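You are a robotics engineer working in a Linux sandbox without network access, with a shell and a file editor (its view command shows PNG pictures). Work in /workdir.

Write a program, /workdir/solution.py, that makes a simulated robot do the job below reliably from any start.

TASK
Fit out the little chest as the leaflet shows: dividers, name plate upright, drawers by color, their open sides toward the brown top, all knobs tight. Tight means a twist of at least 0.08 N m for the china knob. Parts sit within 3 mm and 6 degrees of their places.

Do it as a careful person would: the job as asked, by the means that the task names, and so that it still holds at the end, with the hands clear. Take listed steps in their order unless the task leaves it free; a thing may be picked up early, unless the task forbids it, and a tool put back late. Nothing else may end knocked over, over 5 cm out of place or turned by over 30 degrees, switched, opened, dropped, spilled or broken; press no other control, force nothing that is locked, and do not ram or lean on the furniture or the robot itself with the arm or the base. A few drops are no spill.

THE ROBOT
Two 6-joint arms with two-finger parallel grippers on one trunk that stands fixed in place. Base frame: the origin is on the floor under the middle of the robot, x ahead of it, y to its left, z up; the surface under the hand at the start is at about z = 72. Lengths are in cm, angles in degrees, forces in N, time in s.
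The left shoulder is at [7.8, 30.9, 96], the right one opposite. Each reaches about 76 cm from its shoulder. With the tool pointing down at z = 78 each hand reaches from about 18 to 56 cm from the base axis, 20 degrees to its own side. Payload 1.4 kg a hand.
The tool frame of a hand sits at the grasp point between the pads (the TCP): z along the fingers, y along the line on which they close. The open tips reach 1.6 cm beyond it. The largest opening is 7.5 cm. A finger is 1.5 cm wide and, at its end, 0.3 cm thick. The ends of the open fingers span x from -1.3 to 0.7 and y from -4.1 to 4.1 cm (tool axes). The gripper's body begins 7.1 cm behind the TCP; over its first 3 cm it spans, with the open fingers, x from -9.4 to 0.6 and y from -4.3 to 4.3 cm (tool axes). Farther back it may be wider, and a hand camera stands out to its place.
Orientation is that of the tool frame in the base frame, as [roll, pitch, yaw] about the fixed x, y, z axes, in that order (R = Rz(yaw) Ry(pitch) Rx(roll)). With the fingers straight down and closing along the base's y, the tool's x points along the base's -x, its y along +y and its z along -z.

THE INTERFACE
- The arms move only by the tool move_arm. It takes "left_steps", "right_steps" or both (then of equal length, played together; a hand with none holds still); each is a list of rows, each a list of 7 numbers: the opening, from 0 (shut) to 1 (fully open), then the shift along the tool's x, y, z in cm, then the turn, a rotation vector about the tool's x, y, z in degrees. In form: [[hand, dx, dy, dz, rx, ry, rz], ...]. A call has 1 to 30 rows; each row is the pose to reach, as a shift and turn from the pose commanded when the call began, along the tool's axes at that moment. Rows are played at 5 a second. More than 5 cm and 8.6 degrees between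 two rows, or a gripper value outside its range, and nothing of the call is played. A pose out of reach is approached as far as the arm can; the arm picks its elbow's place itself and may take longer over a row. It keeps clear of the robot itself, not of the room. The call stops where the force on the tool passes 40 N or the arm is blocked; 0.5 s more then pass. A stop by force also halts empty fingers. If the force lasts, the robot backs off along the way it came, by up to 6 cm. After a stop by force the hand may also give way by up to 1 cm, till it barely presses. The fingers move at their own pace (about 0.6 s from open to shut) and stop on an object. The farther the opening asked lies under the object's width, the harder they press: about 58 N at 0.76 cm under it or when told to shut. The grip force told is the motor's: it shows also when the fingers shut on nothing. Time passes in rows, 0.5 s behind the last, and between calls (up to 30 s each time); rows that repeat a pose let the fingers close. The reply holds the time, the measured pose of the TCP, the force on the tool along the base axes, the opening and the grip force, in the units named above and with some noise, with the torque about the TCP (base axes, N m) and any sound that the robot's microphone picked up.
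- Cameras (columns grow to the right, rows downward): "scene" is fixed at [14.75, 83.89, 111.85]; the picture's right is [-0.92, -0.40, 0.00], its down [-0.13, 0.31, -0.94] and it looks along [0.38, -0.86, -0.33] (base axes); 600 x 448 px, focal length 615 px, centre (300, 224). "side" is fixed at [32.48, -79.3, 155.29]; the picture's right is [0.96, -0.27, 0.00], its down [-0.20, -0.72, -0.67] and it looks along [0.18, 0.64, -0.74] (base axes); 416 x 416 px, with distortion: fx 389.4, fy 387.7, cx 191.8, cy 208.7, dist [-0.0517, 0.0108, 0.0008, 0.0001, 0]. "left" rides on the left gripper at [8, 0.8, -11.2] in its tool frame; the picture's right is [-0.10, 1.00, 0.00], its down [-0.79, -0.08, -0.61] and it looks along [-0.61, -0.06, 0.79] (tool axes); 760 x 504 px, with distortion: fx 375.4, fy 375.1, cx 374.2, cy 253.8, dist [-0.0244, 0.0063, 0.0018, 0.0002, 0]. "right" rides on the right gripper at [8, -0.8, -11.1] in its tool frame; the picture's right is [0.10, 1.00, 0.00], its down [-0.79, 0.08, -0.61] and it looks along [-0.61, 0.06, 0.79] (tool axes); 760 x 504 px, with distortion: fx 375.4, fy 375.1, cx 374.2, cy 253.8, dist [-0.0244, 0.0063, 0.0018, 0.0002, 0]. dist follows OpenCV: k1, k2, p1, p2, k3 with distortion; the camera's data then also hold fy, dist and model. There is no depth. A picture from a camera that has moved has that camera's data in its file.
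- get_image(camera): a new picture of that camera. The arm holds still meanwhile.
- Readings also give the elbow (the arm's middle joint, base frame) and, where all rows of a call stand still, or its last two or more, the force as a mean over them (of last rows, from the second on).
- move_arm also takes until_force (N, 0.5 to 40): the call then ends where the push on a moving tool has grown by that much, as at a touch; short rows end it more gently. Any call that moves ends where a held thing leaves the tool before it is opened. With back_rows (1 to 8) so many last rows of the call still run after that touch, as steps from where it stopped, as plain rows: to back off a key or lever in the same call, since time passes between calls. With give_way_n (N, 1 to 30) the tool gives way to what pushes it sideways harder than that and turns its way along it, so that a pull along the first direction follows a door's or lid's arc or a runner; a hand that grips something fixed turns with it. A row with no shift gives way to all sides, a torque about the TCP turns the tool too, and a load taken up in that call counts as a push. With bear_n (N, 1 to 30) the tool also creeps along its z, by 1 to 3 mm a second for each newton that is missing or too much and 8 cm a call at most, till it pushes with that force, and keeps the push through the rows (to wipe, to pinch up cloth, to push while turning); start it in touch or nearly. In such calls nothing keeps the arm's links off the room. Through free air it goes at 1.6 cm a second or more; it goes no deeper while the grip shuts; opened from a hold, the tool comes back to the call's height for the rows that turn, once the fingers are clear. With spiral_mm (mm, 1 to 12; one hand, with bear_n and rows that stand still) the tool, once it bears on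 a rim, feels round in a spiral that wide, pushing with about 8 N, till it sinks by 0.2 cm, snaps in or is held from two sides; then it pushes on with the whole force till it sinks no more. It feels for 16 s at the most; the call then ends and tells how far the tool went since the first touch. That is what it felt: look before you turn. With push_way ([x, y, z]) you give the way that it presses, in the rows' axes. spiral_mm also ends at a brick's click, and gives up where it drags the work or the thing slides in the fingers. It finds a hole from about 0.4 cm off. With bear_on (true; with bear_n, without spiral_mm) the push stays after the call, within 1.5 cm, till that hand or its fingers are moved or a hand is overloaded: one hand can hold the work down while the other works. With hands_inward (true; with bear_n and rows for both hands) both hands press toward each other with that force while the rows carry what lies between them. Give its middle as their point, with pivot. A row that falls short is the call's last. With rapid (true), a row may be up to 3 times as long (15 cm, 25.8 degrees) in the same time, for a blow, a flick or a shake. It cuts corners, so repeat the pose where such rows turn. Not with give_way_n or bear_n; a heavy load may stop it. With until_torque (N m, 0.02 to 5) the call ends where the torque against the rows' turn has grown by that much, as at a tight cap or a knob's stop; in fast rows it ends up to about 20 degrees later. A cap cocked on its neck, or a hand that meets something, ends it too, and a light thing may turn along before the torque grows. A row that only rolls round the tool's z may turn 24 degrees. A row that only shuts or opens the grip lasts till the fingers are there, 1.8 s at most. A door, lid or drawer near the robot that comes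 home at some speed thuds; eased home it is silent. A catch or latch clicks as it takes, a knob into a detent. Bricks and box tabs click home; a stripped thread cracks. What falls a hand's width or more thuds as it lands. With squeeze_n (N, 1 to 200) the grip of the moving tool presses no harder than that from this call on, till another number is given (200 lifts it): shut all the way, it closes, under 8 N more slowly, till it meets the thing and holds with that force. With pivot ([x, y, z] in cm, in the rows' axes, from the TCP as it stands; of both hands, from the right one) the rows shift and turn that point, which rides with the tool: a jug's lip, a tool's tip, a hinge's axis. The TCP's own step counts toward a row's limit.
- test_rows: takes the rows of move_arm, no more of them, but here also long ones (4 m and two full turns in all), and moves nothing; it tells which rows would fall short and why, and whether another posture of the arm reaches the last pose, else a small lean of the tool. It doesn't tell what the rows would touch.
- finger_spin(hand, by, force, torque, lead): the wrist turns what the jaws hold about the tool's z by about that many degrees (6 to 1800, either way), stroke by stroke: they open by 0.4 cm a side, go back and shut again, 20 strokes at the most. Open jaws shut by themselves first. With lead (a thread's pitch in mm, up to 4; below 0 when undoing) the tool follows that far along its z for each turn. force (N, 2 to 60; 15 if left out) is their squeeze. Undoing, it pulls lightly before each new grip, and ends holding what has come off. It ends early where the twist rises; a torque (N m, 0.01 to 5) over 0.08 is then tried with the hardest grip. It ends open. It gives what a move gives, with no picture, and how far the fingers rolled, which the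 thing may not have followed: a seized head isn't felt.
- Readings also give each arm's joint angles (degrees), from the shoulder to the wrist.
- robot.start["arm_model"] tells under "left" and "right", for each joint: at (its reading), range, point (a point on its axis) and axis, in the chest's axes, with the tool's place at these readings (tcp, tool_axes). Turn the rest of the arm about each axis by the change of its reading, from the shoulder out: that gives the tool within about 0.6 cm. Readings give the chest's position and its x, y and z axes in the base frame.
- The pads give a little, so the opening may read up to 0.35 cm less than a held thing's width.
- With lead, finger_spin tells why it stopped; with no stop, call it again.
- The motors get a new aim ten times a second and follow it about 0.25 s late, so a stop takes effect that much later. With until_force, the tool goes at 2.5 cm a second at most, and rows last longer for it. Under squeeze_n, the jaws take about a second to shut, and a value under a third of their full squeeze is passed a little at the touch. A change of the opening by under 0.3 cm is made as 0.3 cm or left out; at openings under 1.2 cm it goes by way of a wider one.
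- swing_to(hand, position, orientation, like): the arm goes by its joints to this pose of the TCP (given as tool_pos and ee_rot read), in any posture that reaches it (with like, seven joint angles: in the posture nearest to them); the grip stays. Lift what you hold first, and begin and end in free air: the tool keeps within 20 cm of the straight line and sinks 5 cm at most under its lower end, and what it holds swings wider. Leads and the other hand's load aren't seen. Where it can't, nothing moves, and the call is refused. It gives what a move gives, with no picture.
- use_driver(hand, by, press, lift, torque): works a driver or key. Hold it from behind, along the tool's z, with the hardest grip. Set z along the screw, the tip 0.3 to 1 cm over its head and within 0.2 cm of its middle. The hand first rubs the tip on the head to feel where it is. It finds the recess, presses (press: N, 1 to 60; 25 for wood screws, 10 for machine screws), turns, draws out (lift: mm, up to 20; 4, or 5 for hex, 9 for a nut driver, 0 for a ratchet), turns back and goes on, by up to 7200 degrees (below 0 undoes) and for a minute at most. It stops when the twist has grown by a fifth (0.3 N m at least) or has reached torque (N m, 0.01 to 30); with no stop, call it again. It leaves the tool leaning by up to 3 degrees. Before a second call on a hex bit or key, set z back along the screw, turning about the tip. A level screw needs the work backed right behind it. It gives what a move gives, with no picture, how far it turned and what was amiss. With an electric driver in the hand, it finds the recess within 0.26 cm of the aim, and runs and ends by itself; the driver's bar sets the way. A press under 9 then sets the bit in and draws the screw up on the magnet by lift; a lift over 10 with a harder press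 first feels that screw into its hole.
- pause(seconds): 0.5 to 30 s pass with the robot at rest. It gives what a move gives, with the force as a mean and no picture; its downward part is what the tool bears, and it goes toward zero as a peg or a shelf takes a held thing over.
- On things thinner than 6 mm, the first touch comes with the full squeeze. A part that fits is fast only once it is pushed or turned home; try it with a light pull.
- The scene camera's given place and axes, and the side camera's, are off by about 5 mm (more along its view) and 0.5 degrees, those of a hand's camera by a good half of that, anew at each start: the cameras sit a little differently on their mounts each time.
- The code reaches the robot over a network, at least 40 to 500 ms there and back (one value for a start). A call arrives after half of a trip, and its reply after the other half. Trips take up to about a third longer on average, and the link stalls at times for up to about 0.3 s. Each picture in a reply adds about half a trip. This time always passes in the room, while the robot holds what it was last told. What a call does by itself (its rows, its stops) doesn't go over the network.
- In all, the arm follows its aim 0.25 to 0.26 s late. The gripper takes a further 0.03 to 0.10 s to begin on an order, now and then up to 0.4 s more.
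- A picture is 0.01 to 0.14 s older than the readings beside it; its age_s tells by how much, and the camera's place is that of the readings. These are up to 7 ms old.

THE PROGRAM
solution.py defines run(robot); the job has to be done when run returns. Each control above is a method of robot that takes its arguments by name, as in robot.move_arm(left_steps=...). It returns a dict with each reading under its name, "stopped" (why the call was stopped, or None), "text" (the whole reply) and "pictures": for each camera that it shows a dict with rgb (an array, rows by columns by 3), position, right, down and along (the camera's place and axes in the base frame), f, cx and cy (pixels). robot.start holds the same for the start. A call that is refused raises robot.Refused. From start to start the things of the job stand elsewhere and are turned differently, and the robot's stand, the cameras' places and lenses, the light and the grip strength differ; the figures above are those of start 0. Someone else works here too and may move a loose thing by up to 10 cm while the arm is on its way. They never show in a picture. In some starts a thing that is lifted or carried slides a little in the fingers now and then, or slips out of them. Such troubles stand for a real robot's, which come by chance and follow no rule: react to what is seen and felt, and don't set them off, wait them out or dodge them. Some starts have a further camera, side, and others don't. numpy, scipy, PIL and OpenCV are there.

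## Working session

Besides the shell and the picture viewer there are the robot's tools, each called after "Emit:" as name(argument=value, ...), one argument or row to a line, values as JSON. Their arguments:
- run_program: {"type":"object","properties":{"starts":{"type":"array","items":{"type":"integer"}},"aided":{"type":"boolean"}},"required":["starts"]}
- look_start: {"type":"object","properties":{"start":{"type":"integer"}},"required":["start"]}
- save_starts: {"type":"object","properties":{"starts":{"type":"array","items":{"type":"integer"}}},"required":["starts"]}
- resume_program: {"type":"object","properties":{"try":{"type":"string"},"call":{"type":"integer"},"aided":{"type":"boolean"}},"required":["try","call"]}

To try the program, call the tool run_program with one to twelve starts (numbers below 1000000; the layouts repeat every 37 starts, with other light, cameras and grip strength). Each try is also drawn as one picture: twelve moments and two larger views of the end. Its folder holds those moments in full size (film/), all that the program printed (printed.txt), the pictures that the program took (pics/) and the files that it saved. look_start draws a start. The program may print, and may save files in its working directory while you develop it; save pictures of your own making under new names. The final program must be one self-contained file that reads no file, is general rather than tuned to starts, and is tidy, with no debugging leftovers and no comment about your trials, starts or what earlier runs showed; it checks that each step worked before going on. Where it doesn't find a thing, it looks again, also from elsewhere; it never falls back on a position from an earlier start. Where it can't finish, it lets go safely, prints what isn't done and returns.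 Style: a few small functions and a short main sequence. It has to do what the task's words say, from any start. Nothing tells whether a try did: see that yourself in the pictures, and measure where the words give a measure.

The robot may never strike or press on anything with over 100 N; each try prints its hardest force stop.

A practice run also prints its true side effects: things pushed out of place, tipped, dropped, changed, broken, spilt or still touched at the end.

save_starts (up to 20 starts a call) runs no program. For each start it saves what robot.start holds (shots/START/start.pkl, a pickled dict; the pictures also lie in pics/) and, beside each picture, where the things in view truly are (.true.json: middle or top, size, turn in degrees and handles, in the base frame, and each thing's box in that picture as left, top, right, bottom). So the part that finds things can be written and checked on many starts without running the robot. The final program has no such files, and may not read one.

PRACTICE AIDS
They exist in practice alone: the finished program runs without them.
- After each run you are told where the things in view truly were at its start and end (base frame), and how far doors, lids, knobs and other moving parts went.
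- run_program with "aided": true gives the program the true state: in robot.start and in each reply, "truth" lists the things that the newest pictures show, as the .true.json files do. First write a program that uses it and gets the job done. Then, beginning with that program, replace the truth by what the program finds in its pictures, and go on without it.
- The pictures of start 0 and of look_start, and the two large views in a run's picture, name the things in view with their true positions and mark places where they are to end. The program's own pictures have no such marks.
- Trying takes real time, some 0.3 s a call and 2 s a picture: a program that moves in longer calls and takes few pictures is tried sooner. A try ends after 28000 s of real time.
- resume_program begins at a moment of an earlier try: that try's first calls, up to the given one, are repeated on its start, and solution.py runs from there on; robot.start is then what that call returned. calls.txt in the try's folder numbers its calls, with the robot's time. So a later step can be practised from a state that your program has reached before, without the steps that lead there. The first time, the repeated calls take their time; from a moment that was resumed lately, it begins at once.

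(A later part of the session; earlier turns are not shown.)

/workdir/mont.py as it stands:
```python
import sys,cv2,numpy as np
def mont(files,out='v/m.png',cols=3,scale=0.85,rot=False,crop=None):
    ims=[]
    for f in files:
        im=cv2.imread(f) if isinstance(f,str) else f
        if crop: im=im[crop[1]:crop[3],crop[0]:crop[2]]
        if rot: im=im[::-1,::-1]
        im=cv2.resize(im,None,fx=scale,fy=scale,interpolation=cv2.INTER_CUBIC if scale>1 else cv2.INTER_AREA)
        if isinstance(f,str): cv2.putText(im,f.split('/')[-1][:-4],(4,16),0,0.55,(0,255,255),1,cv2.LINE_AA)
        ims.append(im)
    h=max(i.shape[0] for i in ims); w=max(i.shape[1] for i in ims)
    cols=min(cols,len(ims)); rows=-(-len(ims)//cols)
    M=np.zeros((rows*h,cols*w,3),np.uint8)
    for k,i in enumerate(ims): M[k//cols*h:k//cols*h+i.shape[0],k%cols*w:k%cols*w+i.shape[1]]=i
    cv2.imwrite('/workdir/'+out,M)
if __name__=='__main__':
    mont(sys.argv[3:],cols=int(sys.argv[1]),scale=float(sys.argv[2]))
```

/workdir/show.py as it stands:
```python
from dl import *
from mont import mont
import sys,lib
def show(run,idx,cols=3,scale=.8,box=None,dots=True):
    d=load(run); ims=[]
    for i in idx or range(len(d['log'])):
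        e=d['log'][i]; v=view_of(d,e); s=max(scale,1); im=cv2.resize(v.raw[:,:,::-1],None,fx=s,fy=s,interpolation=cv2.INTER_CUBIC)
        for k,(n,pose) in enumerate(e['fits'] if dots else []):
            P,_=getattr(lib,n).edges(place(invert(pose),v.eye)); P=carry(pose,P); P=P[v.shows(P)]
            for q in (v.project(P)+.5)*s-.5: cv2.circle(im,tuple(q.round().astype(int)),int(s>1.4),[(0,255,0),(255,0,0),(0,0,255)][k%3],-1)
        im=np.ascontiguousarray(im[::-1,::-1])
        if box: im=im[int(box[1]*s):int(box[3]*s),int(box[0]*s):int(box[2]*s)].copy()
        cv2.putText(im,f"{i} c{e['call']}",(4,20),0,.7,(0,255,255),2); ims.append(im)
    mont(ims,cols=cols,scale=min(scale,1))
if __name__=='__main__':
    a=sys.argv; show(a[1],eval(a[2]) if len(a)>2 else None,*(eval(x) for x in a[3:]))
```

View /workdir/v/ends0.png

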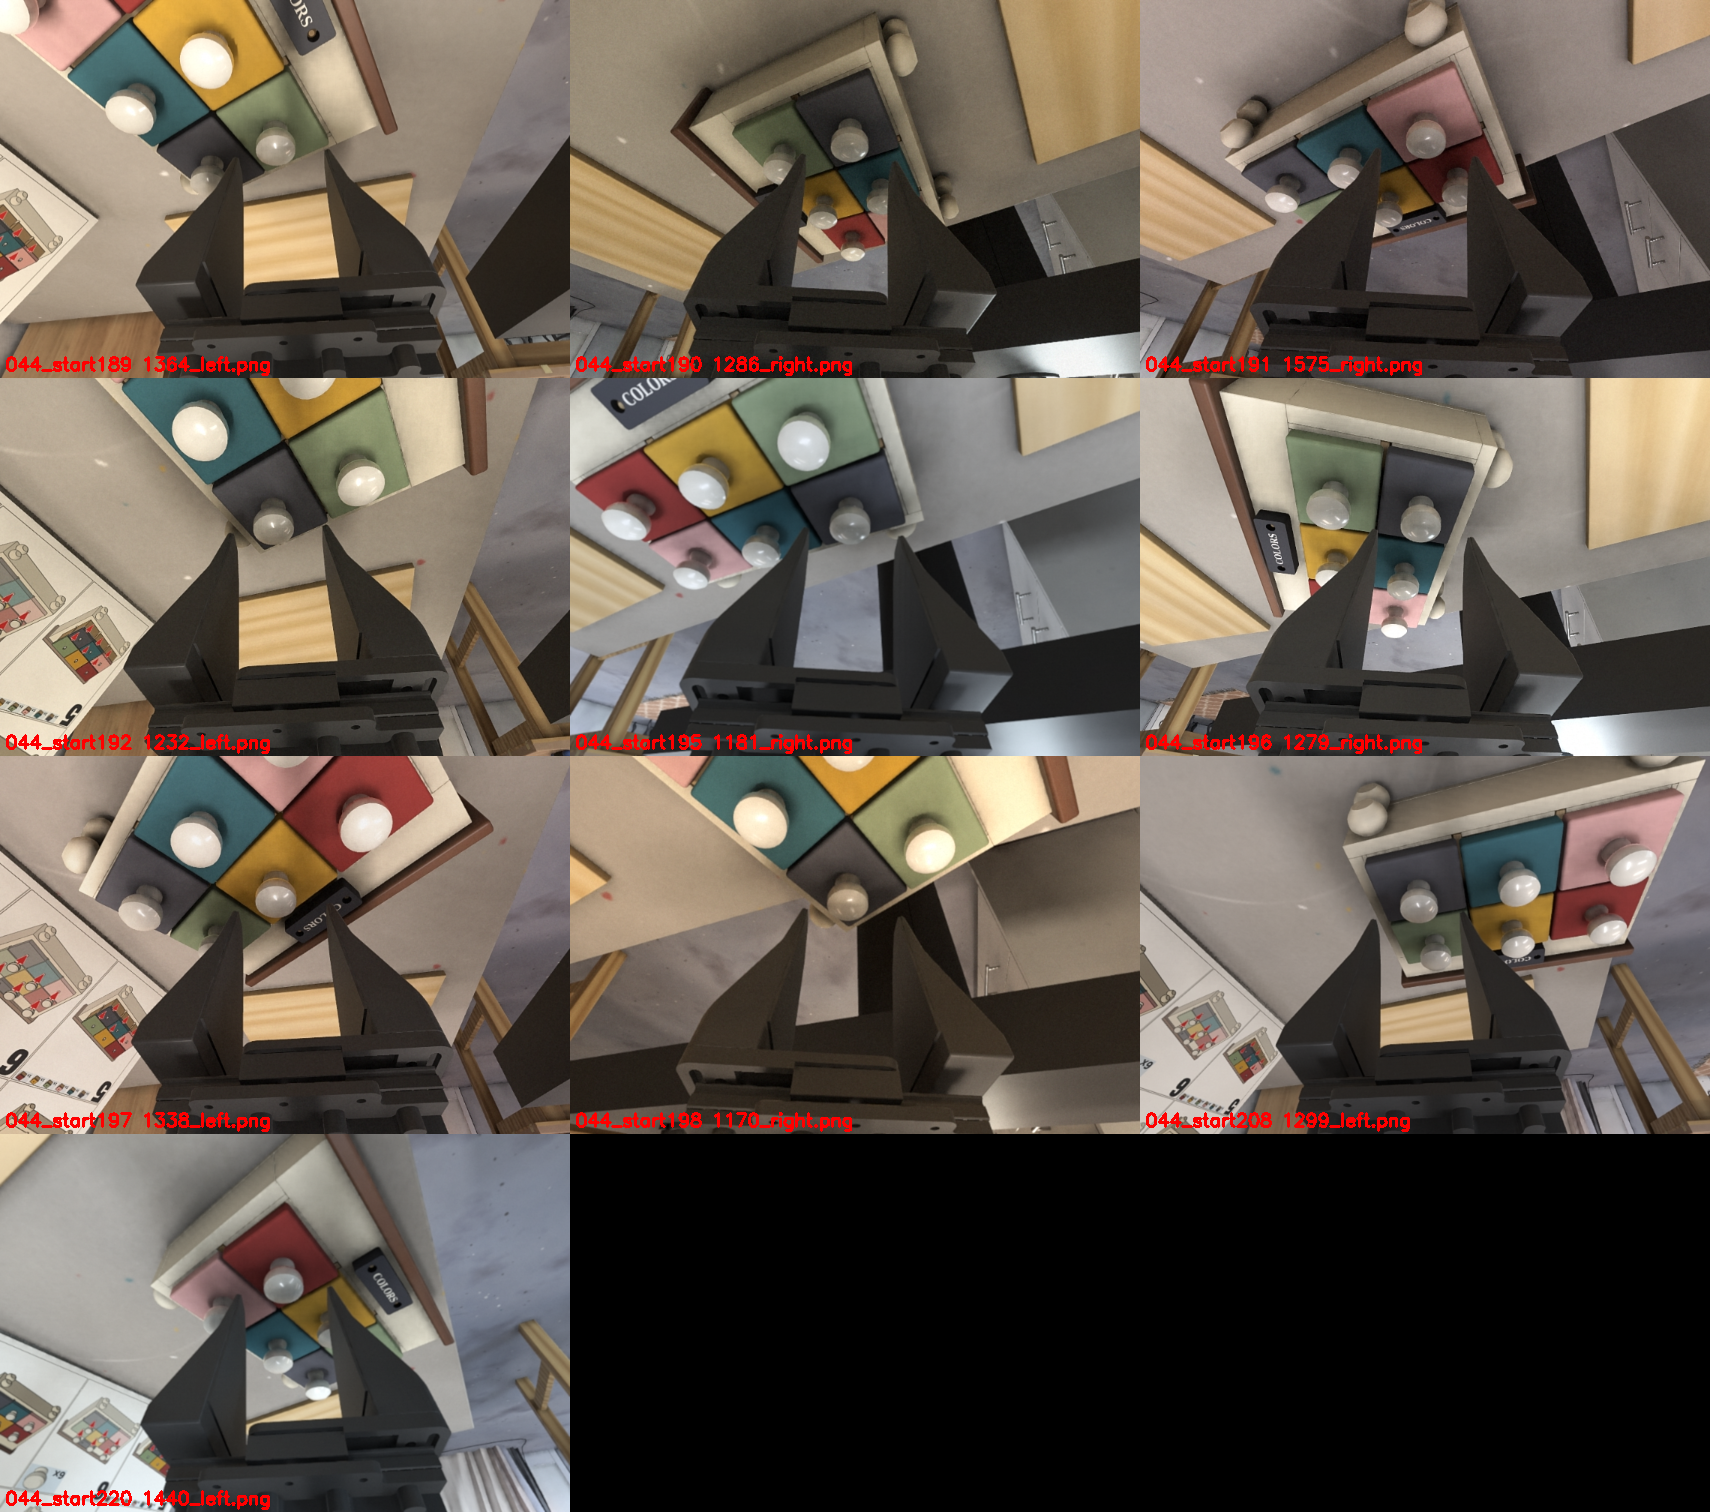

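View /workdir/v/ends1.png

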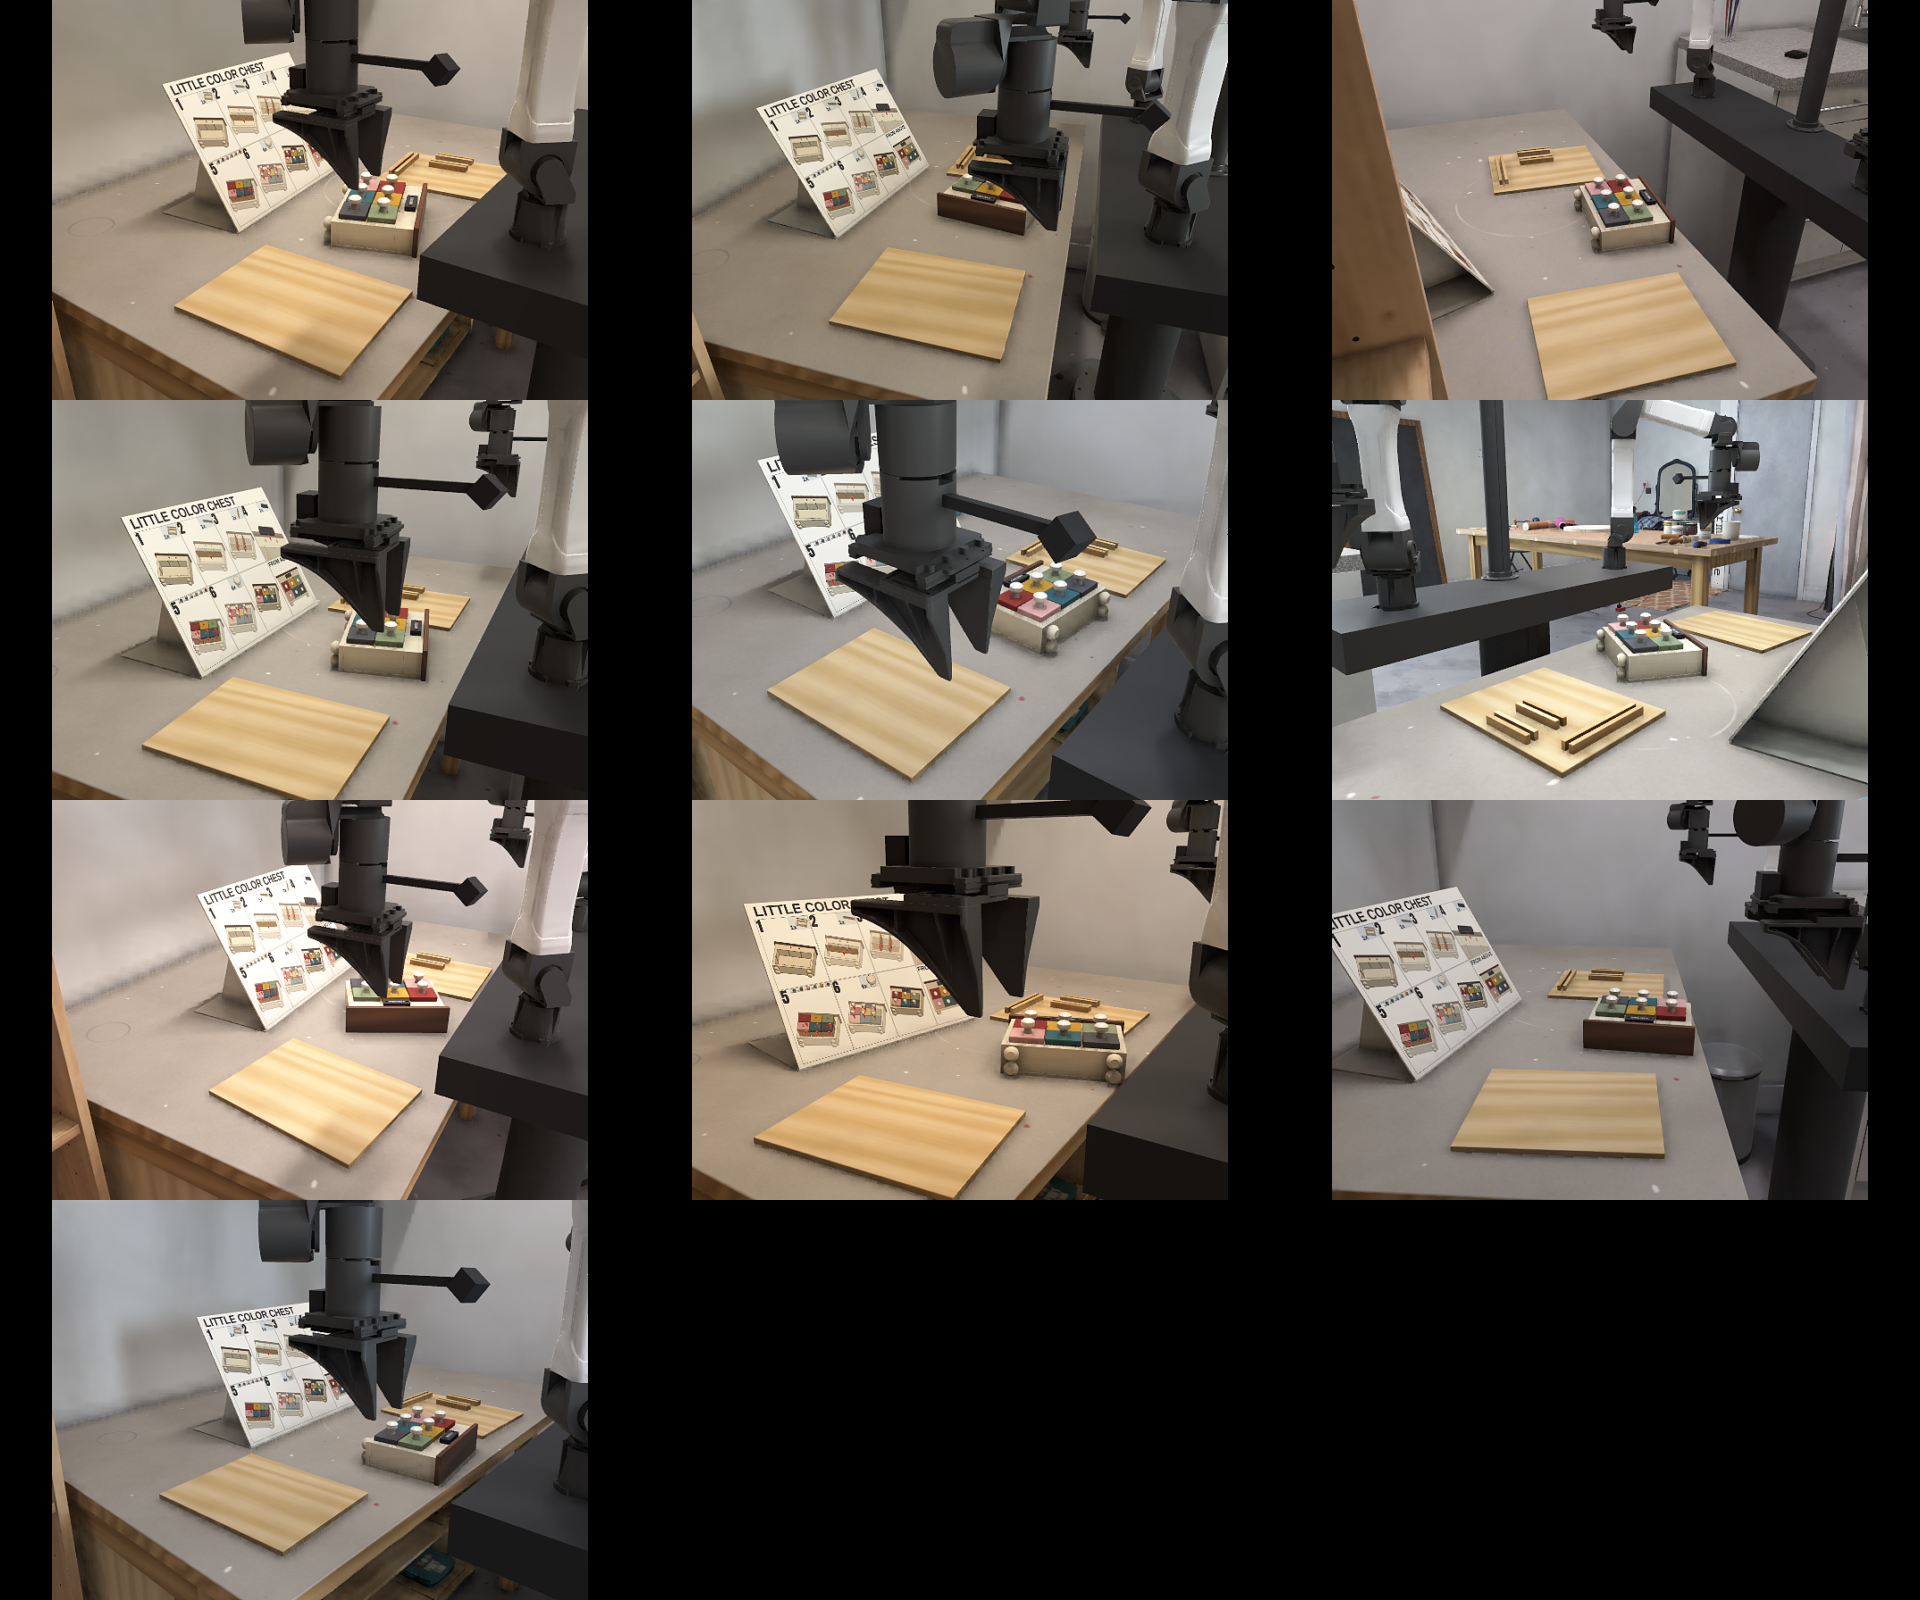

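```bash
cd /workdir && sed -n 298,322p runs/044_start189/log.txt | cut -c1-200; echo; sed -n 165,182p runs/044_start190/log.txt | cut -c1-200; echo; sed -n 383,398p runs/044_start191/log.txt | cut -c1-200; echo ...; sed -n 508,535p runs/044_start191/log.txt | cut -c1-200; echo; sed -n 238,262p runs/044_start197/log.txt | cut -c1-200
```

```text
797/1692s   held #214 q[0.81] [ 0.1  0.  -0.2  0.   1.9  0. ] gap 2.2
801/1703s   let go tz 0.04 [-0.7, -1.2, 1.2]
811/1718s  close q0.87 vote inf pics [216, 217]
811/1718s LOCATE knob [30.2 -1.4 73.2] l71 y138 
811/1718s  plan right w2.3 slant42 lean0 roll72 room36 -> stand [29.5  3. ] l0
816/1733s   sight #218 [ 0.09 -0.1   0.04] paint 1.00
818/1735s   sight #219 [-0.2   0.08  0.07] paint 1.00
820/1742s   grasped [-0.05  0.18 -0.   -0.18 -0.09 -0.26] gap 2.2
823/1745s   held #220 q[0.76] [ 0.1 -0.  -0.1  0.2 -0.3 -0.1] gap 2.2
827/1756s   let go tz -0.04 [-1.3, -0.8, 0.2]
836/1768s  close q0.75 vote inf pics [222, 223]
836/1768s LOCATE knob [30.   3.1 73.4] l0 y80 
836/1768s  plan left w2.3 slant11 lean0 roll89 room28 -> SEAT [33.9 19.9] l0
841/1780s   sight #224 [0. 0. 0.] paint 0.07
843/1782s   sight #225 [0. 0. 0.] paint 0.05
844/1786s !! knob: the arm fell short
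853/1797s CP 14 knob
861/1806s  close q0.82 vote inf pics [227, 228]
861/1806s LOCATE knob [ 41.1 -14.1  74.3] l0 y0 
861/1806s  plan right w2.3 slant11 lean0 roll26 room40 -> stand [40.  -0.5] l0
866/1822s   sight #229 [-0.19  0.29  0.61] paint 0.97
868/1824s   sight #230 [ 0.39  0.09 -0.47] paint 0.97
870/1831s   grasped [-0.09  0.08 -0.03 -0.14 -0.16 -0.1 ] gap 2.2
873/1833s   held #231 q[0.71] [ 0.   0.  -0.   0.1  0.8  0. ] gap 2.2
877/1843s   let go tz 0.09 [1.8, 0.8, -0.3]

468/991s  plan left w5.7 slant0 lean0 roll61 room32 -> SEAT [44.3  0.6] l0
473/1000s   sight #138 [0.07 0.1  0.28] paint 0.98
475/1002s   sight #139 [-0.   -0.01  0.  ] paint 0.98
477/1009s   grasped [ 0.02 -0.05  0.18  0.2  -0.05  0.13] gap 5.59
480/1012s   held #140 q[0.62 0.81] [ -0.6   0.    1.   -0.4 -23.3   0.3] gap 5.59
483/1017s    #141 off [-5.65  2.19  7.47 -1.58  0.19  0.01] cq0.79 [ 0.1  0.2 -0.1] q[0.59 0.67] [ -0.6   0.    1.   -0.4 -23.3   0.3] 
486/1025s    #142 off [-5.23  2.68  7.42 -2.12  0.03  0.3 ] cq0.82 [-0.1 -0.1 -0.1] q[0.63 0.79] [ -0.6  -0.    1.   -0.2 -24.9   0.3] 
489/1033s    #143 off [-5.91  3.09  7.3  -0.12 -0.06  0.  ] cq0.82 [ 0. -0. -0.] q[0.44 0.66] [ -0.6  -0.    1.   -0.2 -24.9   0.3] 
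492/1041s    #144 off [-5.94  3.31  7.48 -0.02 -0.07  0.04] cq0.80 [-0.  -0.  -0.1] q[0.48 0.67] [ -0.6  -0.    1.   -0.2 -24.9   0.3] 
493/1044s !! grey drawer: the arm fell short
501/1062s   let go tz 0.01 [0.4, 0.4, 0.6]
510/1075s DRAG [38.95  3.83] -9 None
510/1075s CP 11 grey drawer
518/1088s  close q0.64 vote 2.0 pics [147, 148]
526/1125s  close q0.75 vote 2.0 pics [149, 150]
526/1125s LOCATE grey drawer [47.1 15.2 74.6] l0 y-179 
526/1125s  plan left w5.7 slant0 lean0 roll-107 room10 -> SEAT [44.4  0.4] l0
530/1135s   sight #151 [0.05 0.06 0.15] paint 1.00

1024/2132s     stroke to -37 tz -0.02 F [-0.2, -0.3, 0.6]
1029/2141s     regrip #272 cq0.76 [-0.1 -0.  -0. ] [ 0.05  0.08 -0.02] gap 2.18 
1030/2142s   stop: stopped in row 3 (left hand): the torque grew by the amount asked; the commanded pose is now the measured one
1030/2142s     stroke to -102 tz -0.17 F [-3.1, 2.1, 0.4]
1032/2145s CP 15 knob
1041/2157s  close q0.88 vote inf pics [273, 274]
1041/2157s LOCATE knob [ 42.4 -19.5  74.3] l0 y0 
1041/2157s !! knob: no hand can take it there
1048/2169s CP 16 knob
1056/2181s  close q0.84 vote inf pics [276, 277]
1056/2181s LOCATE knob [ 60.2 -21.9  74.3] l0 y0 
1056/2181s  plan right w2.3 slant15 lean0 roll-102 room9 -> stand [ 50.5 -11. ] l0
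1062/2194s   sight #278 [-0.04  0.07  0.01] paint 1.00
1064/2196s   sight #279 [-0.01 -0.22 -0.02] paint 1.00
1066/2203s   grasped [-0.16  0.23  0.51 -0.55 -0.19 -0.13] gap 2.18
1069/2205s   held #280 q[0.92] [ 0.1  0.  -0.7  0.2  0.2  0. ] gap 2.18
...
1363/2907s     stroke to -30 tz -0.03 F [0.1, -0.3, 0.6]
1368/2917s     regrip #343 cq0.69 [-0. -0. -0.] [ 0.01  0.07 -0.08] gap 2.18 
1369/2918s   stop: stopped in row 3 (left hand): the torque grew by the amount asked; the commanded pose is now the measured one
1369/2918s     stroke to -102 tz -0.05 F [-1.7, 1.4, 0.6]
1371/2920s DRAG [46.98  4.73] 84 None
1371/2920s CP 18 knob
1380/2934s  close q0.81 vote inf pics [344, 345]
1380/2934s LOCATE knob [ 42.5 -19.7  74.3] l0 y0 
1380/2934s !! knob: no hand can take it there
1388/2946s DRAG [46.77  4.85] 84 None
1388/2946s CP 19 knob
1395/2954s  close q0.82 vote inf pics [347, 348]
1395/2954s LOCATE knob [ 42.5 -19.8  74.3] l0 y0 
1395/2954s  plan right w2.3 slant11 lean0 roll-61 room41 -> SEAT [48.7 -1.3] l0
1399/2962s   sight #349 [0.1  0.2  0.05] paint 0.96
1401/2963s   sight #350 [-0.06  0.15  0.1 ] paint 0.87
1403/2970s   grasped [ 0.08 -0.25  0.03  0.3   0.08  0.01] gap 2.16
1406/2972s   held #351 q[0.63 0.71] [-0.1  0.  -0.  -0.2  0.5  0. ] gap 2.16
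1410/2978s     front q0.96 [-0.01 -0.03  0.09]
1410/2978s    #352 off [-0.13  0.23  2.94 -0.48  0.27 -0.4 ] cq0.94 [-0.  -0.1  0.1] q[0.67 0.7 ] [-0.1  0.   0.  -0.3  0.4  0. ] 
1412/2984s     front q0.98 [-0.02 -0.03  0.09]
1412/2984s    #353 off [ 0.53  0.12  1.84  0.82 -0.1   0.3 ] cq0.91 [-0.2 -0.3 -0.3] q[0.69] [-0.1  0.   0.  -0.3  0.6  0. ] 
1415/2995s    #354 off [-0.08 -0.37  0.83 -0.85  0.1   0.23] cq0.91 [-0.   0.1  0. ]  
1417/2998s    #355 off [-0.04  0.11  2.67  0.22  0.01  0.03] cq0.92 [ 0.  -0.   0.1]  
1417/2998s   HEIGHT #355 pink drawer 0.12 
1420/3001s     front q0.86 [-0.04  0.04  0.08]
1420/3001s    #356 off [-0.32  0.15  2.08  0.73 -0.78  0.69] cq0.96 [ 0.1  0.1 -0.2] q[0.68 0.74] [-0.1  0.  -0.1  0.1 -0.8 -0. ] 
1422/3007s     front q0.94 [-0.05  0.04  0.08]

666/1584s     stroke to 105 tz 0.10 F [-3.1, -9.8, 0.5]
671/1597s     regrip #185 cq0.72 [-0.  -0.1  0.1] [-0.17 -0.12  0.1 ] gap 2.21 
672/1602s   stop: stopped in row 8 (right hand): the torque grew by the amount asked; the commanded pose is now the measured one
672/1602s     stroke to -56 tz -0.04 F [-0.9, -2.4, 0.1]
677/1613s     regrip #186 cq0.72 [ 0.1 -0.  -0.1] [-0.1  -0.03 -0.27] gap 2.18 
678/1614s   stop: stopped in row 3 (right hand): the torque grew by the amount asked; the commanded pose is now the measured one
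678/1614s     stroke to -103 tz -0.16 F [-2.3, -3.4, 0.2]
680/1617s CP 13 knob
688/1630s  close q0.79 vote inf pics [187, 188]
688/1630s LOCATE knob [20.8 -2.3 73. ] l178 y-65 
688/1630s  plan right w2.3 slant140 lean0 roll81 room36 -> stand [47.  -0.5] l100
690/1640s   stop: stopped in row 9 (right hand): the arm was blocked (arm near the robot's body); the commanded pose is now the 
690/1640s !! knob: stopped in row 9 (right hand): the arm was blocked (arm near the robot's body); the commanded pose is now the measured one
695/1649s CP 14 knob
703/1663s  close q0.81 vote inf pics [190, 191]
703/1663s LOCATE knob [31.5 -9.7 74.3] l0 y0 
703/1663s  plan left w2.3 slant11 lean0 roll-91 room20 -> SEAT [40.6 14. ] l0
708/1677s   sight #192 [ 0.05 -0.01  0.07] paint 0.99
710/1680s   sight #193 [0.1  0.07 0.11] paint 0.91
712/1688s   grasped [ 0.02  0.13  0.05 -0.11  0.03 -0.  ] gap 2.18
715/1691s   held #194 q[0.59 0.63] [-0.  -0.  -0.1  0.  -0.  -0. ] gap 2.18
719/1698s     front q0.98 [ 0.03 -0.01  0.1 ]
719/1698s    #195 off [-0.26 -0.28  3.03 -0.42  0.85 -0.91] cq0.73 [0.1 0.2 0.3] q[0.75] [-0.  -0.   0.  -0.1  0.8  0. ] 
721/1704s     front q0.96 [ 0.03 -0.02  0.11]
721/1704s    #196 off [ 0.09  0.01  2.48  0.21 -0.74  0.4 ] cq0.74 [-0.1 -0.  -0.3] q[0.8] [ 0.  -0.  -0.  -0.2  0.2  0. ] 
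```

```bash
cd /workdir && cat src/30_arm.py src/70_plan.py src/55_bench.py
```

```text
# ---------------------------------------------------------------- an arm

FULL_GAP = 7.5
USUAL_ERRORS = np.r_[np.array([0, 0, -0.5, 0.5, 0, 0, 0.017, 0.031, 0.065]) * DEG, 0.3, 0, 0, 0, -1 * DEG]
ERROR_SPREAD = np.r_[np.array([0.6, 1.2, 1.3, 3.5, 1.5, 3, 0.02, 0.02, 0.03]) * DEG, 1.4, 0.6, 0.6, [0.5 * DEG] * 2]
WOBBLE = np.outer([(-1) ** (row // 2) * (2.2 - 0.22 * (row // 2)) for row in range(18)],
                  JOINT_FRICTION * [1, 1, -1, 1, 1, 1])


def true_joints(joints, errors):
    """The joints' true angles, given their readings and the arm's errors."""
    bent = joints + errors[:6]
    bent[..., 1:4] += joint_levers(joints) * errors[6:9]
    return bent


def stand_error(side, errors):
    return arm_base(side) @ from_twist([*errors[9:], 0]) @ invert(arm_base(side))


def true_pose(joints, side, errors):
    return stand_error(side, errors) @ forward(true_joints(joints, errors), side)


def read_pose(reply, name):
    pose = shift(*reply[name + "_tool_pos"])
    pose[:3, :3] = Rotation.from_euler("xyz", reply[name + "_ee_rot"], degrees=True).as_matrix()
    return pose


def read_camera(picture):
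    pose = shift(*picture["position"])
    pose[:3, :3] = Rotation.from_matrix(np.c_[picture["right"], picture["down"], picture["along"]]).as_matrix()
    return pose


class Arm:
    """One arm with its camera. All poses are true ones: the readings are corrected by `errors`, which
    holds the joints' offsets, their sag, and the shift and lean of the arm's base.
    `failed` lists the tool poses that have led to trouble."""

    def __init__(self, robot, name):
        self.robot, self.name = robot, name
        self.side = 1 if name == "left" else -1
        self.errors = USUAL_ERRORS
        self.opening = 1.0
        self.white = 0.0
        self.failed = []
        self.take_reply(robot.start)
        self.aim = self.joints
        self.read_mount = invert(read_pose(robot.start, name)) @ read_camera(robot.start["pictures"][name])
        self.mount = self.read_mount

    def take_reply(self, reply):
        self.reply = reply
        self.joints = backward(read_pose(reply, self.name), self.side)
        self.gap = reply[self.name + "_finger_gap"]

    @property
    def tool(self):
        return true_pose(self.joints, self.side, self.errors)

    def solve(self, poses):
        """The readings at which the tool truly has these poses."""
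        wanted = backward(invert(stand_error(self.side, self.errors)) @ poses, self.side)
        joints = wanted - self.errors[:6]
        return joints + wanted - true_joints(joints, self.errors)

    def leeway(self, joints):
        """How far the joints are from their ends, both as they read and as they truly stand."""
        return np.minimum(joint_room(joints), joint_room(true_joints(joints, self.errors)))

    def room(self, poses):
        """How far the poses are from the joints' ends and from a stretched elbow."""
        return np.minimum(self.leeway(self.solve(poses)), (backward(poses, self.side)[..., 2] - JOINT_LOW[2]) / 2)

    def rows(self, path):
        steps = to_twist(invert(forward(self.aim, self.side)) @ forward(path, self.side))
        return np.c_[np.full(len(path), self.opening), steps[:, :3], steps[:, 3:] / DEG].tolist()

    def send(self, path, **options):
        """Plays joint angles in one call, a row each, and tells why it was stopped, if it was."""
        try:
            self.take_reply(self.robot.move_arm(**{self.name + "_steps": self.rows(path)}, **options))
        except self.robot.Refused as refusal:
            return str(refusal)
        lost = norm((forward(path[-1], self.side) - forward(self.joints, self.side))[:3, 3]) > 4
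        stopped = self.reply["stopped"] or ("the arm fell short" if lost else None)
        self.aim = self.joints if stopped else path[-1]
        return stopped

    def play(self, path, **options):
        for part in np.array_split(path, len(path) // 23 + 1):
            stopped = self.send(part, **options)
            if stopped:
                self.failed.append(true_pose(path[-1], self.side, self.errors))
                raise Trouble(stopped)

    def reset_aim(self):
        """Rows count from the pose commanded last. This commands a known one."""
        pose = forward(self.joints, self.side)
        angles = Rotation.from_matrix(pose[:3, :3]).as_euler("xyz", degrees=True).tolist()
        with contextlib.suppress(self.robot.Refused):
            reply = self.robot.swing_to(hand=self.name, position=pose[:3, 3].tolist(), orientation=angles,
                                        like=self.reply[self.name + "_joint angles"])
            self.aim = self.joints
            self.take_reply(reply)

    def spaced(self, path, step, degrees=7):
        """Rows from the aim through the path, at most a step in cm and so many degrees apart."""
        path = np.vstack([self.aim, path])
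        poses = forward(path, self.side)
        moves = to_twist(invert(poses[:-1]) @ poses[1:])
        way = np.r_[0, np.cumsum(np.maximum(norm(moves[:, :3]) / step, norm(moves[:, 3:]) / (degrees * DEG)) + 1e-6)]
        marks = np.linspace(0, way[-1], int(way[-1]) + 2)[1:]
        return np.stack([np.interp(marks, way, column) for column in path.T], -1)

    def line(self, pose, step=2.0, wobble=False):
        """Moves straight to a pose, as far as that is in reach. A dying wobble frees the joints of their friction."""
        path = self.solve(blend(true_pose(self.aim, self.side, self.errors), pose, np.linspace(0, 1, 13)[1:]))
        path = np.vstack([self.aim, path[self.leeway(path) > -1.5 * DEG]])
        if wobble:
            self.play(np.vstack([self.spaced(path, step), path[-1] + WOBBLE, path[-1]]))
            self.aim = (self.aim + self.joints) / 2
        else:
            self.play(self.spaced(path, step))

    def shake(self, poses):
        """Passes the poses with a tremble that keeps the joints from sticking. After a hard touch it goes on gently."""
        rows = np.arange(len(poses))[:, None]
        waves = np.clip(1.5 * np.sin(2 * np.pi * rows / [4, 6, 6, 6, 5, 4.5] + 0.4), -1, 1) * [1, 1, -1, 1, 1, 1]
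        path = self.solve(poses) + 1.3 * JOINT_FRICTION * waves * np.minimum(rows[::-1] / 4, 1)
        try:
            self.play(np.vstack([self.spaced(path[:1], 3.0), path[1:]]))
        except Trouble as trouble:
            if "force" not in str(trouble):
                raise
            self.line(poses[-1], step=0.2)

    def swing(self, pose):
        """Goes by the joints to a pose, no lower on the way than at the lower end and clear of the arm's base."""
        path = self.aim + np.outer(np.linspace(0, 1, 21), self.solve(pose) - self.aim)
        poses = forward(path, self.side)
        sunk = np.maximum(poses[[0, -1], 2, 3].min() - poses[:, 2, 3], 0)
        out = norm((place(poses, (10, 0, -12)) - arm_base(self.side)[:3, 3])[:, :2])
        near = np.maximum(min(12, out[0], out[-1]) - out, 0)
        moved = backward(shift(near * np.cos(path[:, 0]), near * np.sin(path[:, 0]), sunk) @ poses, self.side)
        self.play(self.spaced(np.where((self.leeway(moved) > 0)[:, None], moved, path)[1:], 4.0))

    def set_gap(self, gap, rows=3, **options):
        self.opening = min(gap / FULL_GAP, 1.0)
        self.play(np.tile(self.aim, (rows, 1)), **options)

    def look(self, masked=True):
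        picture = self.robot.get_image(camera=self.name)["pictures"][self.name]
        self.joints = backward(read_camera(picture) @ invert(self.read_mount), self.side)
        view = View(picture, self.tool @ self.mount, self.white)
        view.arm, view.joints = self, self.joints
        if masked:
            view.mask_gripper(self.tool, self.gap)
        return view


# ---------------------------------------------------------------- planning

MARGIN = 0.9
RAISED = 1.5
REGRASP_COST = 6
PADS = shift(-0.3, 0, 0.8)
LEANS = np.array([0, -8, 8, -15, 15, -22, 22, -27, 27])
ROBOT_BODY = np.array([[-50, -44, 0], [16.5, 44, 87.5]])
HAND_BODY = Shape([rectangle(-9.4, 0.6, -6.3, 6.3, -7.1), rectangle(-9.4, 0.6, -6.3, 6.3, -12),
                   rectangle(5, 10.5, -2.5, 2.5, -10), rectangle(5, 10.5, -2.5, 2.5, -13.5),
                   [(0.6, -4, -6), (0.6, 4, -6)], circle(-4.4, 0, -18, 3.3, 6)], step=2.0).points
FINGER_ROOTS = [[FINGER_OUTSIDE[-1], (0.6, 2.8, -7.1)], [FINGER_INSIDE[-1], (-8.6, 0.3, -7.1)]]
HAND_CORNERS = np.vstack([np.c_[*grid([-9.4, 0.6], [-6.3, 6.3], [-7.1, -12])],
                          np.c_[*grid([5, 9.5], [-2.5, 2.5], [-10, -13.5])], [0, 0, 1.6]])


@dataclass
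class Move:
    """The arm takes the part, which has the pose `part`, with the tool at `tool`, and brings it to `goal`."""
    arm: Arm
    grip: Grip
    part: np.ndarray
    tool: np.ndarray
    goal: np.ndarray
    final: bool


def hand_points(gap):
    gap = min(gap, FULL_GAP)
    roots = Shape([on_finger(line, side, gap) for line in FINGER_ROOTS for side in (-1, 1)], step=1.3)
    return np.vstack([finger_shape(gap, 0.6).points, roots.points, HAND_BODY])


def reach_costs(arm, tools, lift):
    """How awkward tool poses are: by the joints' ends, by the robot's own body, and by trouble that they led to."""
    room = np.min([arm.room(poses) for poses in (tools, shift(z=lift) @ tools, tools @ shift(z=-6))], 0)
    costs = penalty(room / DEG, 1, 12)
    fine = np.isfinite(costs)
    points = carry(forward(arm.solve(tools[fine]), arm.side), HAND_CORNERS)
    off_base = np.maximum(np.hypot(points[..., 0] - 6, abs(points[..., 1]) - 30) - 8.5, points[..., 2] - 99.5)
    costs[fine] += 1.5 * penalty(np.minimum(outside(ROBOT_BODY, points), off_base).min(-1), -0.4, 3)
    for pose in arm.failed:
        costs += 4 * (abs(tools - pose) < [0.4, 0.4, 0.4, 7]).all((1, 2))
    return costs


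def crowding_costs(bench, tools, gap, *but):
    """How near the hand comes to the things on the table, to the table itself, and to what may stand beyond."""
    hand = hand_points(gap)
    points = carry(tools, hand)
    over_ground = points[..., 2] - bench.level(points) - 0.07 * (1.6 - hand[:, 2])
    beyond = np.where(points[..., 0] > 25, bench.beyond(points), 0)
    return (2 * penalty(bench.clearance(points, *but).min(-1), -0.1, 1.2) + penalty(over_ground.min(-1), -0.1, 0.25)
            + np.maximum(beyond.max(-1) - 8, 0) / 2)


def table_costs(bench, arm, tools, grip, part):
    """The costs of tool poses that take the part from the table or set it down there."""
    costs = reach_costs(arm, tools, 2.5)
    fine = np.isfinite(costs)
    costs[fine] += crowding_costs(bench, tools[fine], grip.width + 2 * MARGIN, part)
    return costs


def entering_costs(arm, tools, divider):
    """A divider enters its grooves with the far end raised. Feeling for them needs a bent elbow and free joints."""
    joints = arm.solve(shift(z=6) @ tools @ turn("y", -RAISED / divider.bounds[1, 0] / 2))
    lacks = np.maximum([45 * DEG - joints[:, 2], 18 * DEG - arm.leeway(joints)], 0)
    return np.square(lacks / (9 * DEG)).sum(0)


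def hold_costs(bench, part, poses, leans=LEANS[:1], fitting=False):
    """The costs of holding the part at the poses, by pose, arm, grip, twin and lean of the tool.
    Where it is being fitted, few grips will do but nothing is in their way."""
    kind, costs = part.kind, []
    for arm, grip in itertools.product(bench.arms, kind.grips):
        tools = poses[:, None, None] @ np.array(kind.twins)[:, None] @ leaning(grip, leans)
        usable = (tools[..., 2, 2] < -0.5) & (abs(tools[..., 2, 1]) < 0.6)
        cost = np.full(usable.shape, np.inf)
        if fitting and grip.fitting_cost < np.inf:
            cost[usable] = reach_costs(arm, tools[usable], 6) + grip.fitting_cost
            cost[usable] += entering_costs(arm, tools[usable], kind.shape) if kind.rails else 0
        if not fitting and usable.any():
            cost[usable] = table_costs(bench, arm, tools[usable], grip, part)
        costs.append(cost + (leans / 9) ** 2)
    return np.stack(costs, 1).reshape(len(poses), len(bench.arms), len(kind.grips), len(kind.twins), len(leans))


def leaning(grip, leans):
    """The grip with the tool leaning sideways, which lets it reach farther."""
    return grip.pose @ PADS @ turn("x", leans * DEG) @ invert(PADS)


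def fitting_costs(bench, part, seats):
    """The costs of fitting the part at the seats, by seat, arm, grip and twin."""
    costs = hold_costs(bench, part, seats, fitting=True)[..., 0]
    if part.kind is KNOBS:
        away = np.stack([norm(seats[:, :2, 3] - arm_base(arm.side)[:2, 3]) for arm in bench.arms], 1)
        screwing = penalty(np.minimum(51.5 - away, away - 20), 0, 4) + penalty(seats[:, :1, 3], 26, 29)
        costs += screwing[..., None, None]
    return costs


def taking_costs(bench, part):
    """The costs of taking the part where it is, by arm, grip, twin and lean: to set it down, and to fit it.
    Only a divider lines up with leaning pads, so that it can be fitted so."""
    leans = LEANS if part.kind.rails or part.kind.shape is DRAWER else LEANS[:5]
    costs = hold_costs(bench, part, part.pose[None], leans)[0] + [[[grip.cost]] for grip in part.kind.grips]
    return costs, costs if part.kind.rails else costs[..., :1]


def free_stands(bench, part, avoid):
    """Poses in which the part can be set down on free and even ground, clear of the chest at the poses to avoid."""
    spots = shift(*grid(np.arange(26, 58, 3.5), np.arange(-46, 50, 3.5)))
    spots[:, 2, 3] = bench.level(spots[:, :3, 3])
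    spots = spots[(bench.beyond(spots[:, :3, 3]) < 1) & (bench.clearance(spots[:, :3, 3] + [0, 0, 1], part) > 2.9)]
    for chest in avoid:
        spots = spots[outside(CHEST.bounds, carry(invert(chest), spots[:, :3, 3])) > part.kind.shape.radius + 4]
    stands = (spots[:, None] @ np.array(part.kind.stands)).reshape(-1, 4, 4)
    points = carry(stands, np.vstack([part.kind.shape.corners, part.kind.shape.points[::10]]))
    off = bench.off_boards(points)
    even = (off.min(-1) > 1.5) | (off.max(-1) < -1.5)
    return stands[even & (bench.clearance(points, part).min(-1) > 2) & (bench.beyond(points).max(-1) < 3)]


def stand_costs(bench, part, stands, fitting):
    """The costs of setting the part down at the stands, by stand, arm, grip and twin, with all moves after that."""
    holding = hold_costs(bench, part, stands)[..., 0]
    hold = holding.min(3)
    again = hold + [grip.cost for grip in part.kind.grips] + REGRASP_COST * (5 if part.kind.rails else 1)
    onward = fitting.min(2)
    for _ in range(3):
        rest = (again + onward).min((1, 2), initial=np.inf) + norm(stands[:, :3, 3] - bench.chest.middle) / 30
        onward = np.minimum(onward, (hold + rest[:, None, None]).min(0, initial=np.inf))
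    return holding + np.minimum(rest, 80)[:, None, None, None]


def plan_move(bench, part, goal, avoid=()):
    """The part's next move: to its goal if one hand can take it there, else to a stand from where that is easier.
    With poses of the chest to avoid, it is only to be moved aside."""
    kind, goals = part.kind, goal[None]
    to_stand, to_fit = taking_costs(bench, part)
    fitting = fitting_costs(bench, part, goals)
    totals = fitting + to_fit.min((2, 3))[..., None] + (np.inf if len(avoid) else 0)
    if totals.min() > REGRASP_COST:
        stands = free_stands(bench, part, avoid)
        by_stands = stand_costs(bench, part, stands, fitting[0]) + to_stand.min((2, 3))[..., None]
        goals, totals = np.vstack([goals, stands]), np.vstack([totals, by_stands])
    if totals.min() > (120 if len(avoid) else 80):
        raise Trouble("no hand can take it there")
    goal, arm, grip, goal_twin = np.unravel_index(totals.argmin(), totals.shape)
    taking = (to_stand if goal else to_fit)[arm, grip]
    twin, lean = np.unravel_index(taking.argmin(), taking.shape)
    pose = part.pose @ kind.twins[twin]
    return Move(bench.arms[arm], kind.grips[grip], pose, pose @ leaning(kind.grips[grip], LEANS[lean]),
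                goals[goal] @ kind.twins[goal_twin], goal == 0)


def working_costs(bench, chests, jobs):
    """How hard the jobs, pairs of a kind and a seat, are with the chest at each of the poses."""
    costs = np.zeros(len(chests))
    for kind, same_jobs in itertools.groupby(jobs, lambda job: job[0]):
        parts = bench.loose(kind) or [Part(kind, UPRIGHT)]
        direct = np.max([taking_costs(bench, part)[1].min((2, 3)) for part in parts[:2]], 0)
        taking = np.minimum(direct - min(direct.min(), 20), REGRASP_COST * (8 if kind.rails else 0.3))
        for _, seat in same_jobs:
            fine = np.isfinite(costs)
            costs[fine] += (fitting_costs(bench, parts[0], chests[fine] @ seat).min(3) + taking).min((1, 2))
    return costs


def in_the_way(bench, ways):
    """For ways of the chest, each a row of poses: which of the loose parts stand in it."""
    blocking = {}
    for part in bench.parts:
        if part.kind in KINDS and part.seat is None:
            room = outside(CHEST.bounds, carry(invert(ways), carry(part.pose, part.shape.corners))).min(-1)
            blocking[part] = room.min(1) < np.minimum(room[:, 0] - 0.2, 1.0)
    return blocking


def plan_drag(bench, jobs, tried):
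    """The move that drags the chest to where the jobs are easiest, or None if it may stay.
    A part in the way costs the more, the oftener moving it aside has been tried."""
    chest = bench.chest
    staying = working_costs(bench, chest.pose[None], jobs)[0]
    if staying < (np.inf if any(part.kind in DRAWERS for part in bench.fitted()) else 10):
        return None
    x, y, yaw = grid(np.arange(-18, 7, 2), np.arange(-14, 15, 2), np.arange(-75, 76, 15) * DEG)
    parts = np.linspace(0, 1, 7)
    ways = shift(np.outer(x, parts), np.outer(y, parts)) @ chest.pose @ turn("z", np.outer(yaw, parts))
    rim = carry(ways, Shape([rectangle(-10.4, 10.4, -7.2, 9.15, 1)], step=2).points)
    room = np.minimum(bench.off_boards(rim), np.where(rim[..., 0] < chest.pose[0, 3], 8.7, 3) - bench.beyond(rim))
    free = (room >= np.minimum(room[:, :1] - 0.2, 1.2)).all((1, 2))
    goals, effort = ways[free, -1], np.hypot(x, y)[free] / 4 + abs(yaw[free]) / (15 * DEG)
    work = working_costs(bench, goals, jobs)
    clearing = sum(blocks * (100 if part.kind.rails else 5 * 4 ** tried.count(part))
                   for part, blocks in in_the_way(bench, ways[free]).items())
    holding = hold_costs(bench, chest, chest.pose[None]) + hold_costs(bench, chest, goals, fitting=True)
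    totals = holding[..., 0, 0] + [grip.cost for grip in FRAME.grips] + (work + effort + clearing)[:, None, None]
    if staying <= totals.min() + 4:
        return None
    goal, arm, grip = np.unravel_index(totals.argmin(), totals.shape)
    return Move(bench.arms[arm], FRAME.grips[grip], chest.pose, chest.pose @ FRAME.grips[grip].pose, goals[goal], False)


# ---------------------------------------------------------------- what stands on the table

BOARD_HALF = np.array([14, 11])


def off_board(board, points):
    """How far outside a board the points lie."""
    return (abs((points[..., :2] - board[:2, 3]) @ board[:2, :2]) - BOARD_HALF).max(-1)


class Bench:
    """The arms, and all that is known to be on the table.
    A part of one of the `strayed` kinds may lie in any way, and on the chest too."""

    def __init__(self, arms, chest, boards):
        self.arms, self.boards = arms, boards
        self.chest = Part(FRAME, chest)
        self.parts = [self.chest]
        self.hold = None
        self.strayed = set()
        self.chance = np.random.default_rng(0)
        corners = np.array(rectangle(-BOARD_HALF[0], BOARD_HALF[0], -BOARD_HALF[1], BOARD_HALF[1], 0))
        self.outline = ConvexHull(carry(np.array(boards), corners).reshape(-1, 3)[:, :2]).equations

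    def known(self, kind):
        return [part for part in self.parts if part.kind is kind]

    def loose(self, kind):
        return [part for part in self.known(kind) if part.seat is None]

    def fitted(self):
        return [part for part in self.parts if part.seat is not None]

    def move_chest(self, pose):
        self.chest.pose = pose
        for part in self.fitted():
            part.pose = pose @ part.seat

    def covers(self, *but):
        return [(part.pose, part.shape.boxes) for part in self.parts if part not in but]

    def off_boards(self, points):
        return np.min([off_board(board, points) for board in self.boards], 0)

    def level(self, points):
        return np.where(self.off_boards(points) < 0, BOARD, TABLE)

    def ground(self, kind, point):
        """The height on which a loose part of the kind would lie at the point."""
        x, y, _ = place(invert(self.chest.pose), point)
        on_chest = kind in self.strayed and abs(x) < 9.8 and -6 < y < 9.1
        return TABLE + RIM + 0.7 if on_chest else self.level(point)

    def beyond(self, points):
        """How far the points lie outside the ground that the two boards span."""
        return (points[..., :2] @ self.outline[:, :2].T + self.outline[:, 2]).max(-1)

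    def clearance(self, points, *but):
        """How far the points are from the things on the table, up to 3 cm."""
        room = np.full(points.shape[:-1], 3.0)
        for part in self.parts:
            if part not in but:
                near = outside(part.middle + np.outer([-1, 1], [part.shape.radius + 3] * 3), points) < 0
                local = carry(invert(part.pose), points[near])
                for box in [part.shape.bounds] if part.seat is None else part.shape.boxes:
                    room[near] = np.minimum(room[near], outside(box, local))
        return room
```

```bash
cd /workdir && python show.py 044_start189 "[222,223,224,225,226]" 3 0.75; grep -nE '^ *(83[6-9]|84[0-6])\b' runs/044_start189/calls.txt | cut -c1-260; cat c5.py | head -60
```

```text
836:836 1768.7 s get_image
837:837 1770.9 s swing_to
838:838 1774.4 s move_arm
839:839 1779.2 s move_arm
840:840 1780.5 s move_arm
841:841 1780.7 s get_image
842:842 1782.3 s move_arm
843:843 1782.5 s get_image
844:844 1786.9 s move_arm
845:845 1787.8 s swing_to
846:846 1789.3 s move_arm
from dl import *
import time,sys
K={k.name:k for k in KINDS}
def bench_of(d,parts):
    b=Bench([],parts[0][1],d['cps'][0]['boards'])
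    for n,pose,seat,half in parts[1:]:
        b.parts.append(Part(K[n] if n in K else Kind('rails',(LONG if half>6 else SHORT).rails),pose,seat,seat is not None))
    return b
if __name__=='__main__':
    d=load('040_start128')
    for i in list(range(32,46))+[52]:
        e=d['log'][i]; v=view_of(d,e); b=bench_of(d,e['parts']); t=time.time()
        try: q=see_chest(b,v)
        except Trouble: q=0
        print(i,round(q,2),b.chest.pose[:2,3],round(yaw_of(b.chest.pose)/DEG),'%.1fs'%(time.time()-t))
def arms_of(d):
    arms=[]
    for h in ('right','left'):
        a=Arm.__new__(Arm); a.name=h; a.side=1 if h=='left' else -1; a.errors,a.mount,a.read_mount=d['arms'][h]; a.failed=[]; a.white=d['white'][h]
        a.joints=a.aim=a.solve(rest_pose(a)); arms.append(a)
    return arms
def mdesc(m):
    g=m.grip.pose; return '%s w%.1f slant%d lean%d room%d -> %s %s l%d'%(m.arm.name,m.grip.width,round(np.arccos(np.clip(-g[2,2],-1,1))/DEG),round(to_twist(invert(m.part@g)@m.tool)[3]/DEG),m.arm.room(m.tool)/DEG,'SEAT' if m.final else 'stand',m.goal[:2,3].round(1),lean_of(m.goal)/DEG)
def chain(b,p,seat):
    out=[]; pose=p.pose
    try:
        for _ in range(5):
            m=plan_move(b,p,b.chest.pose@seat); out.append(mdesc(m)); p.pose=m.goal
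            if m.final: break
    except Trouble as e: out.append('FAIL')
    p.pose=pose; return ' | '.join(out)
```

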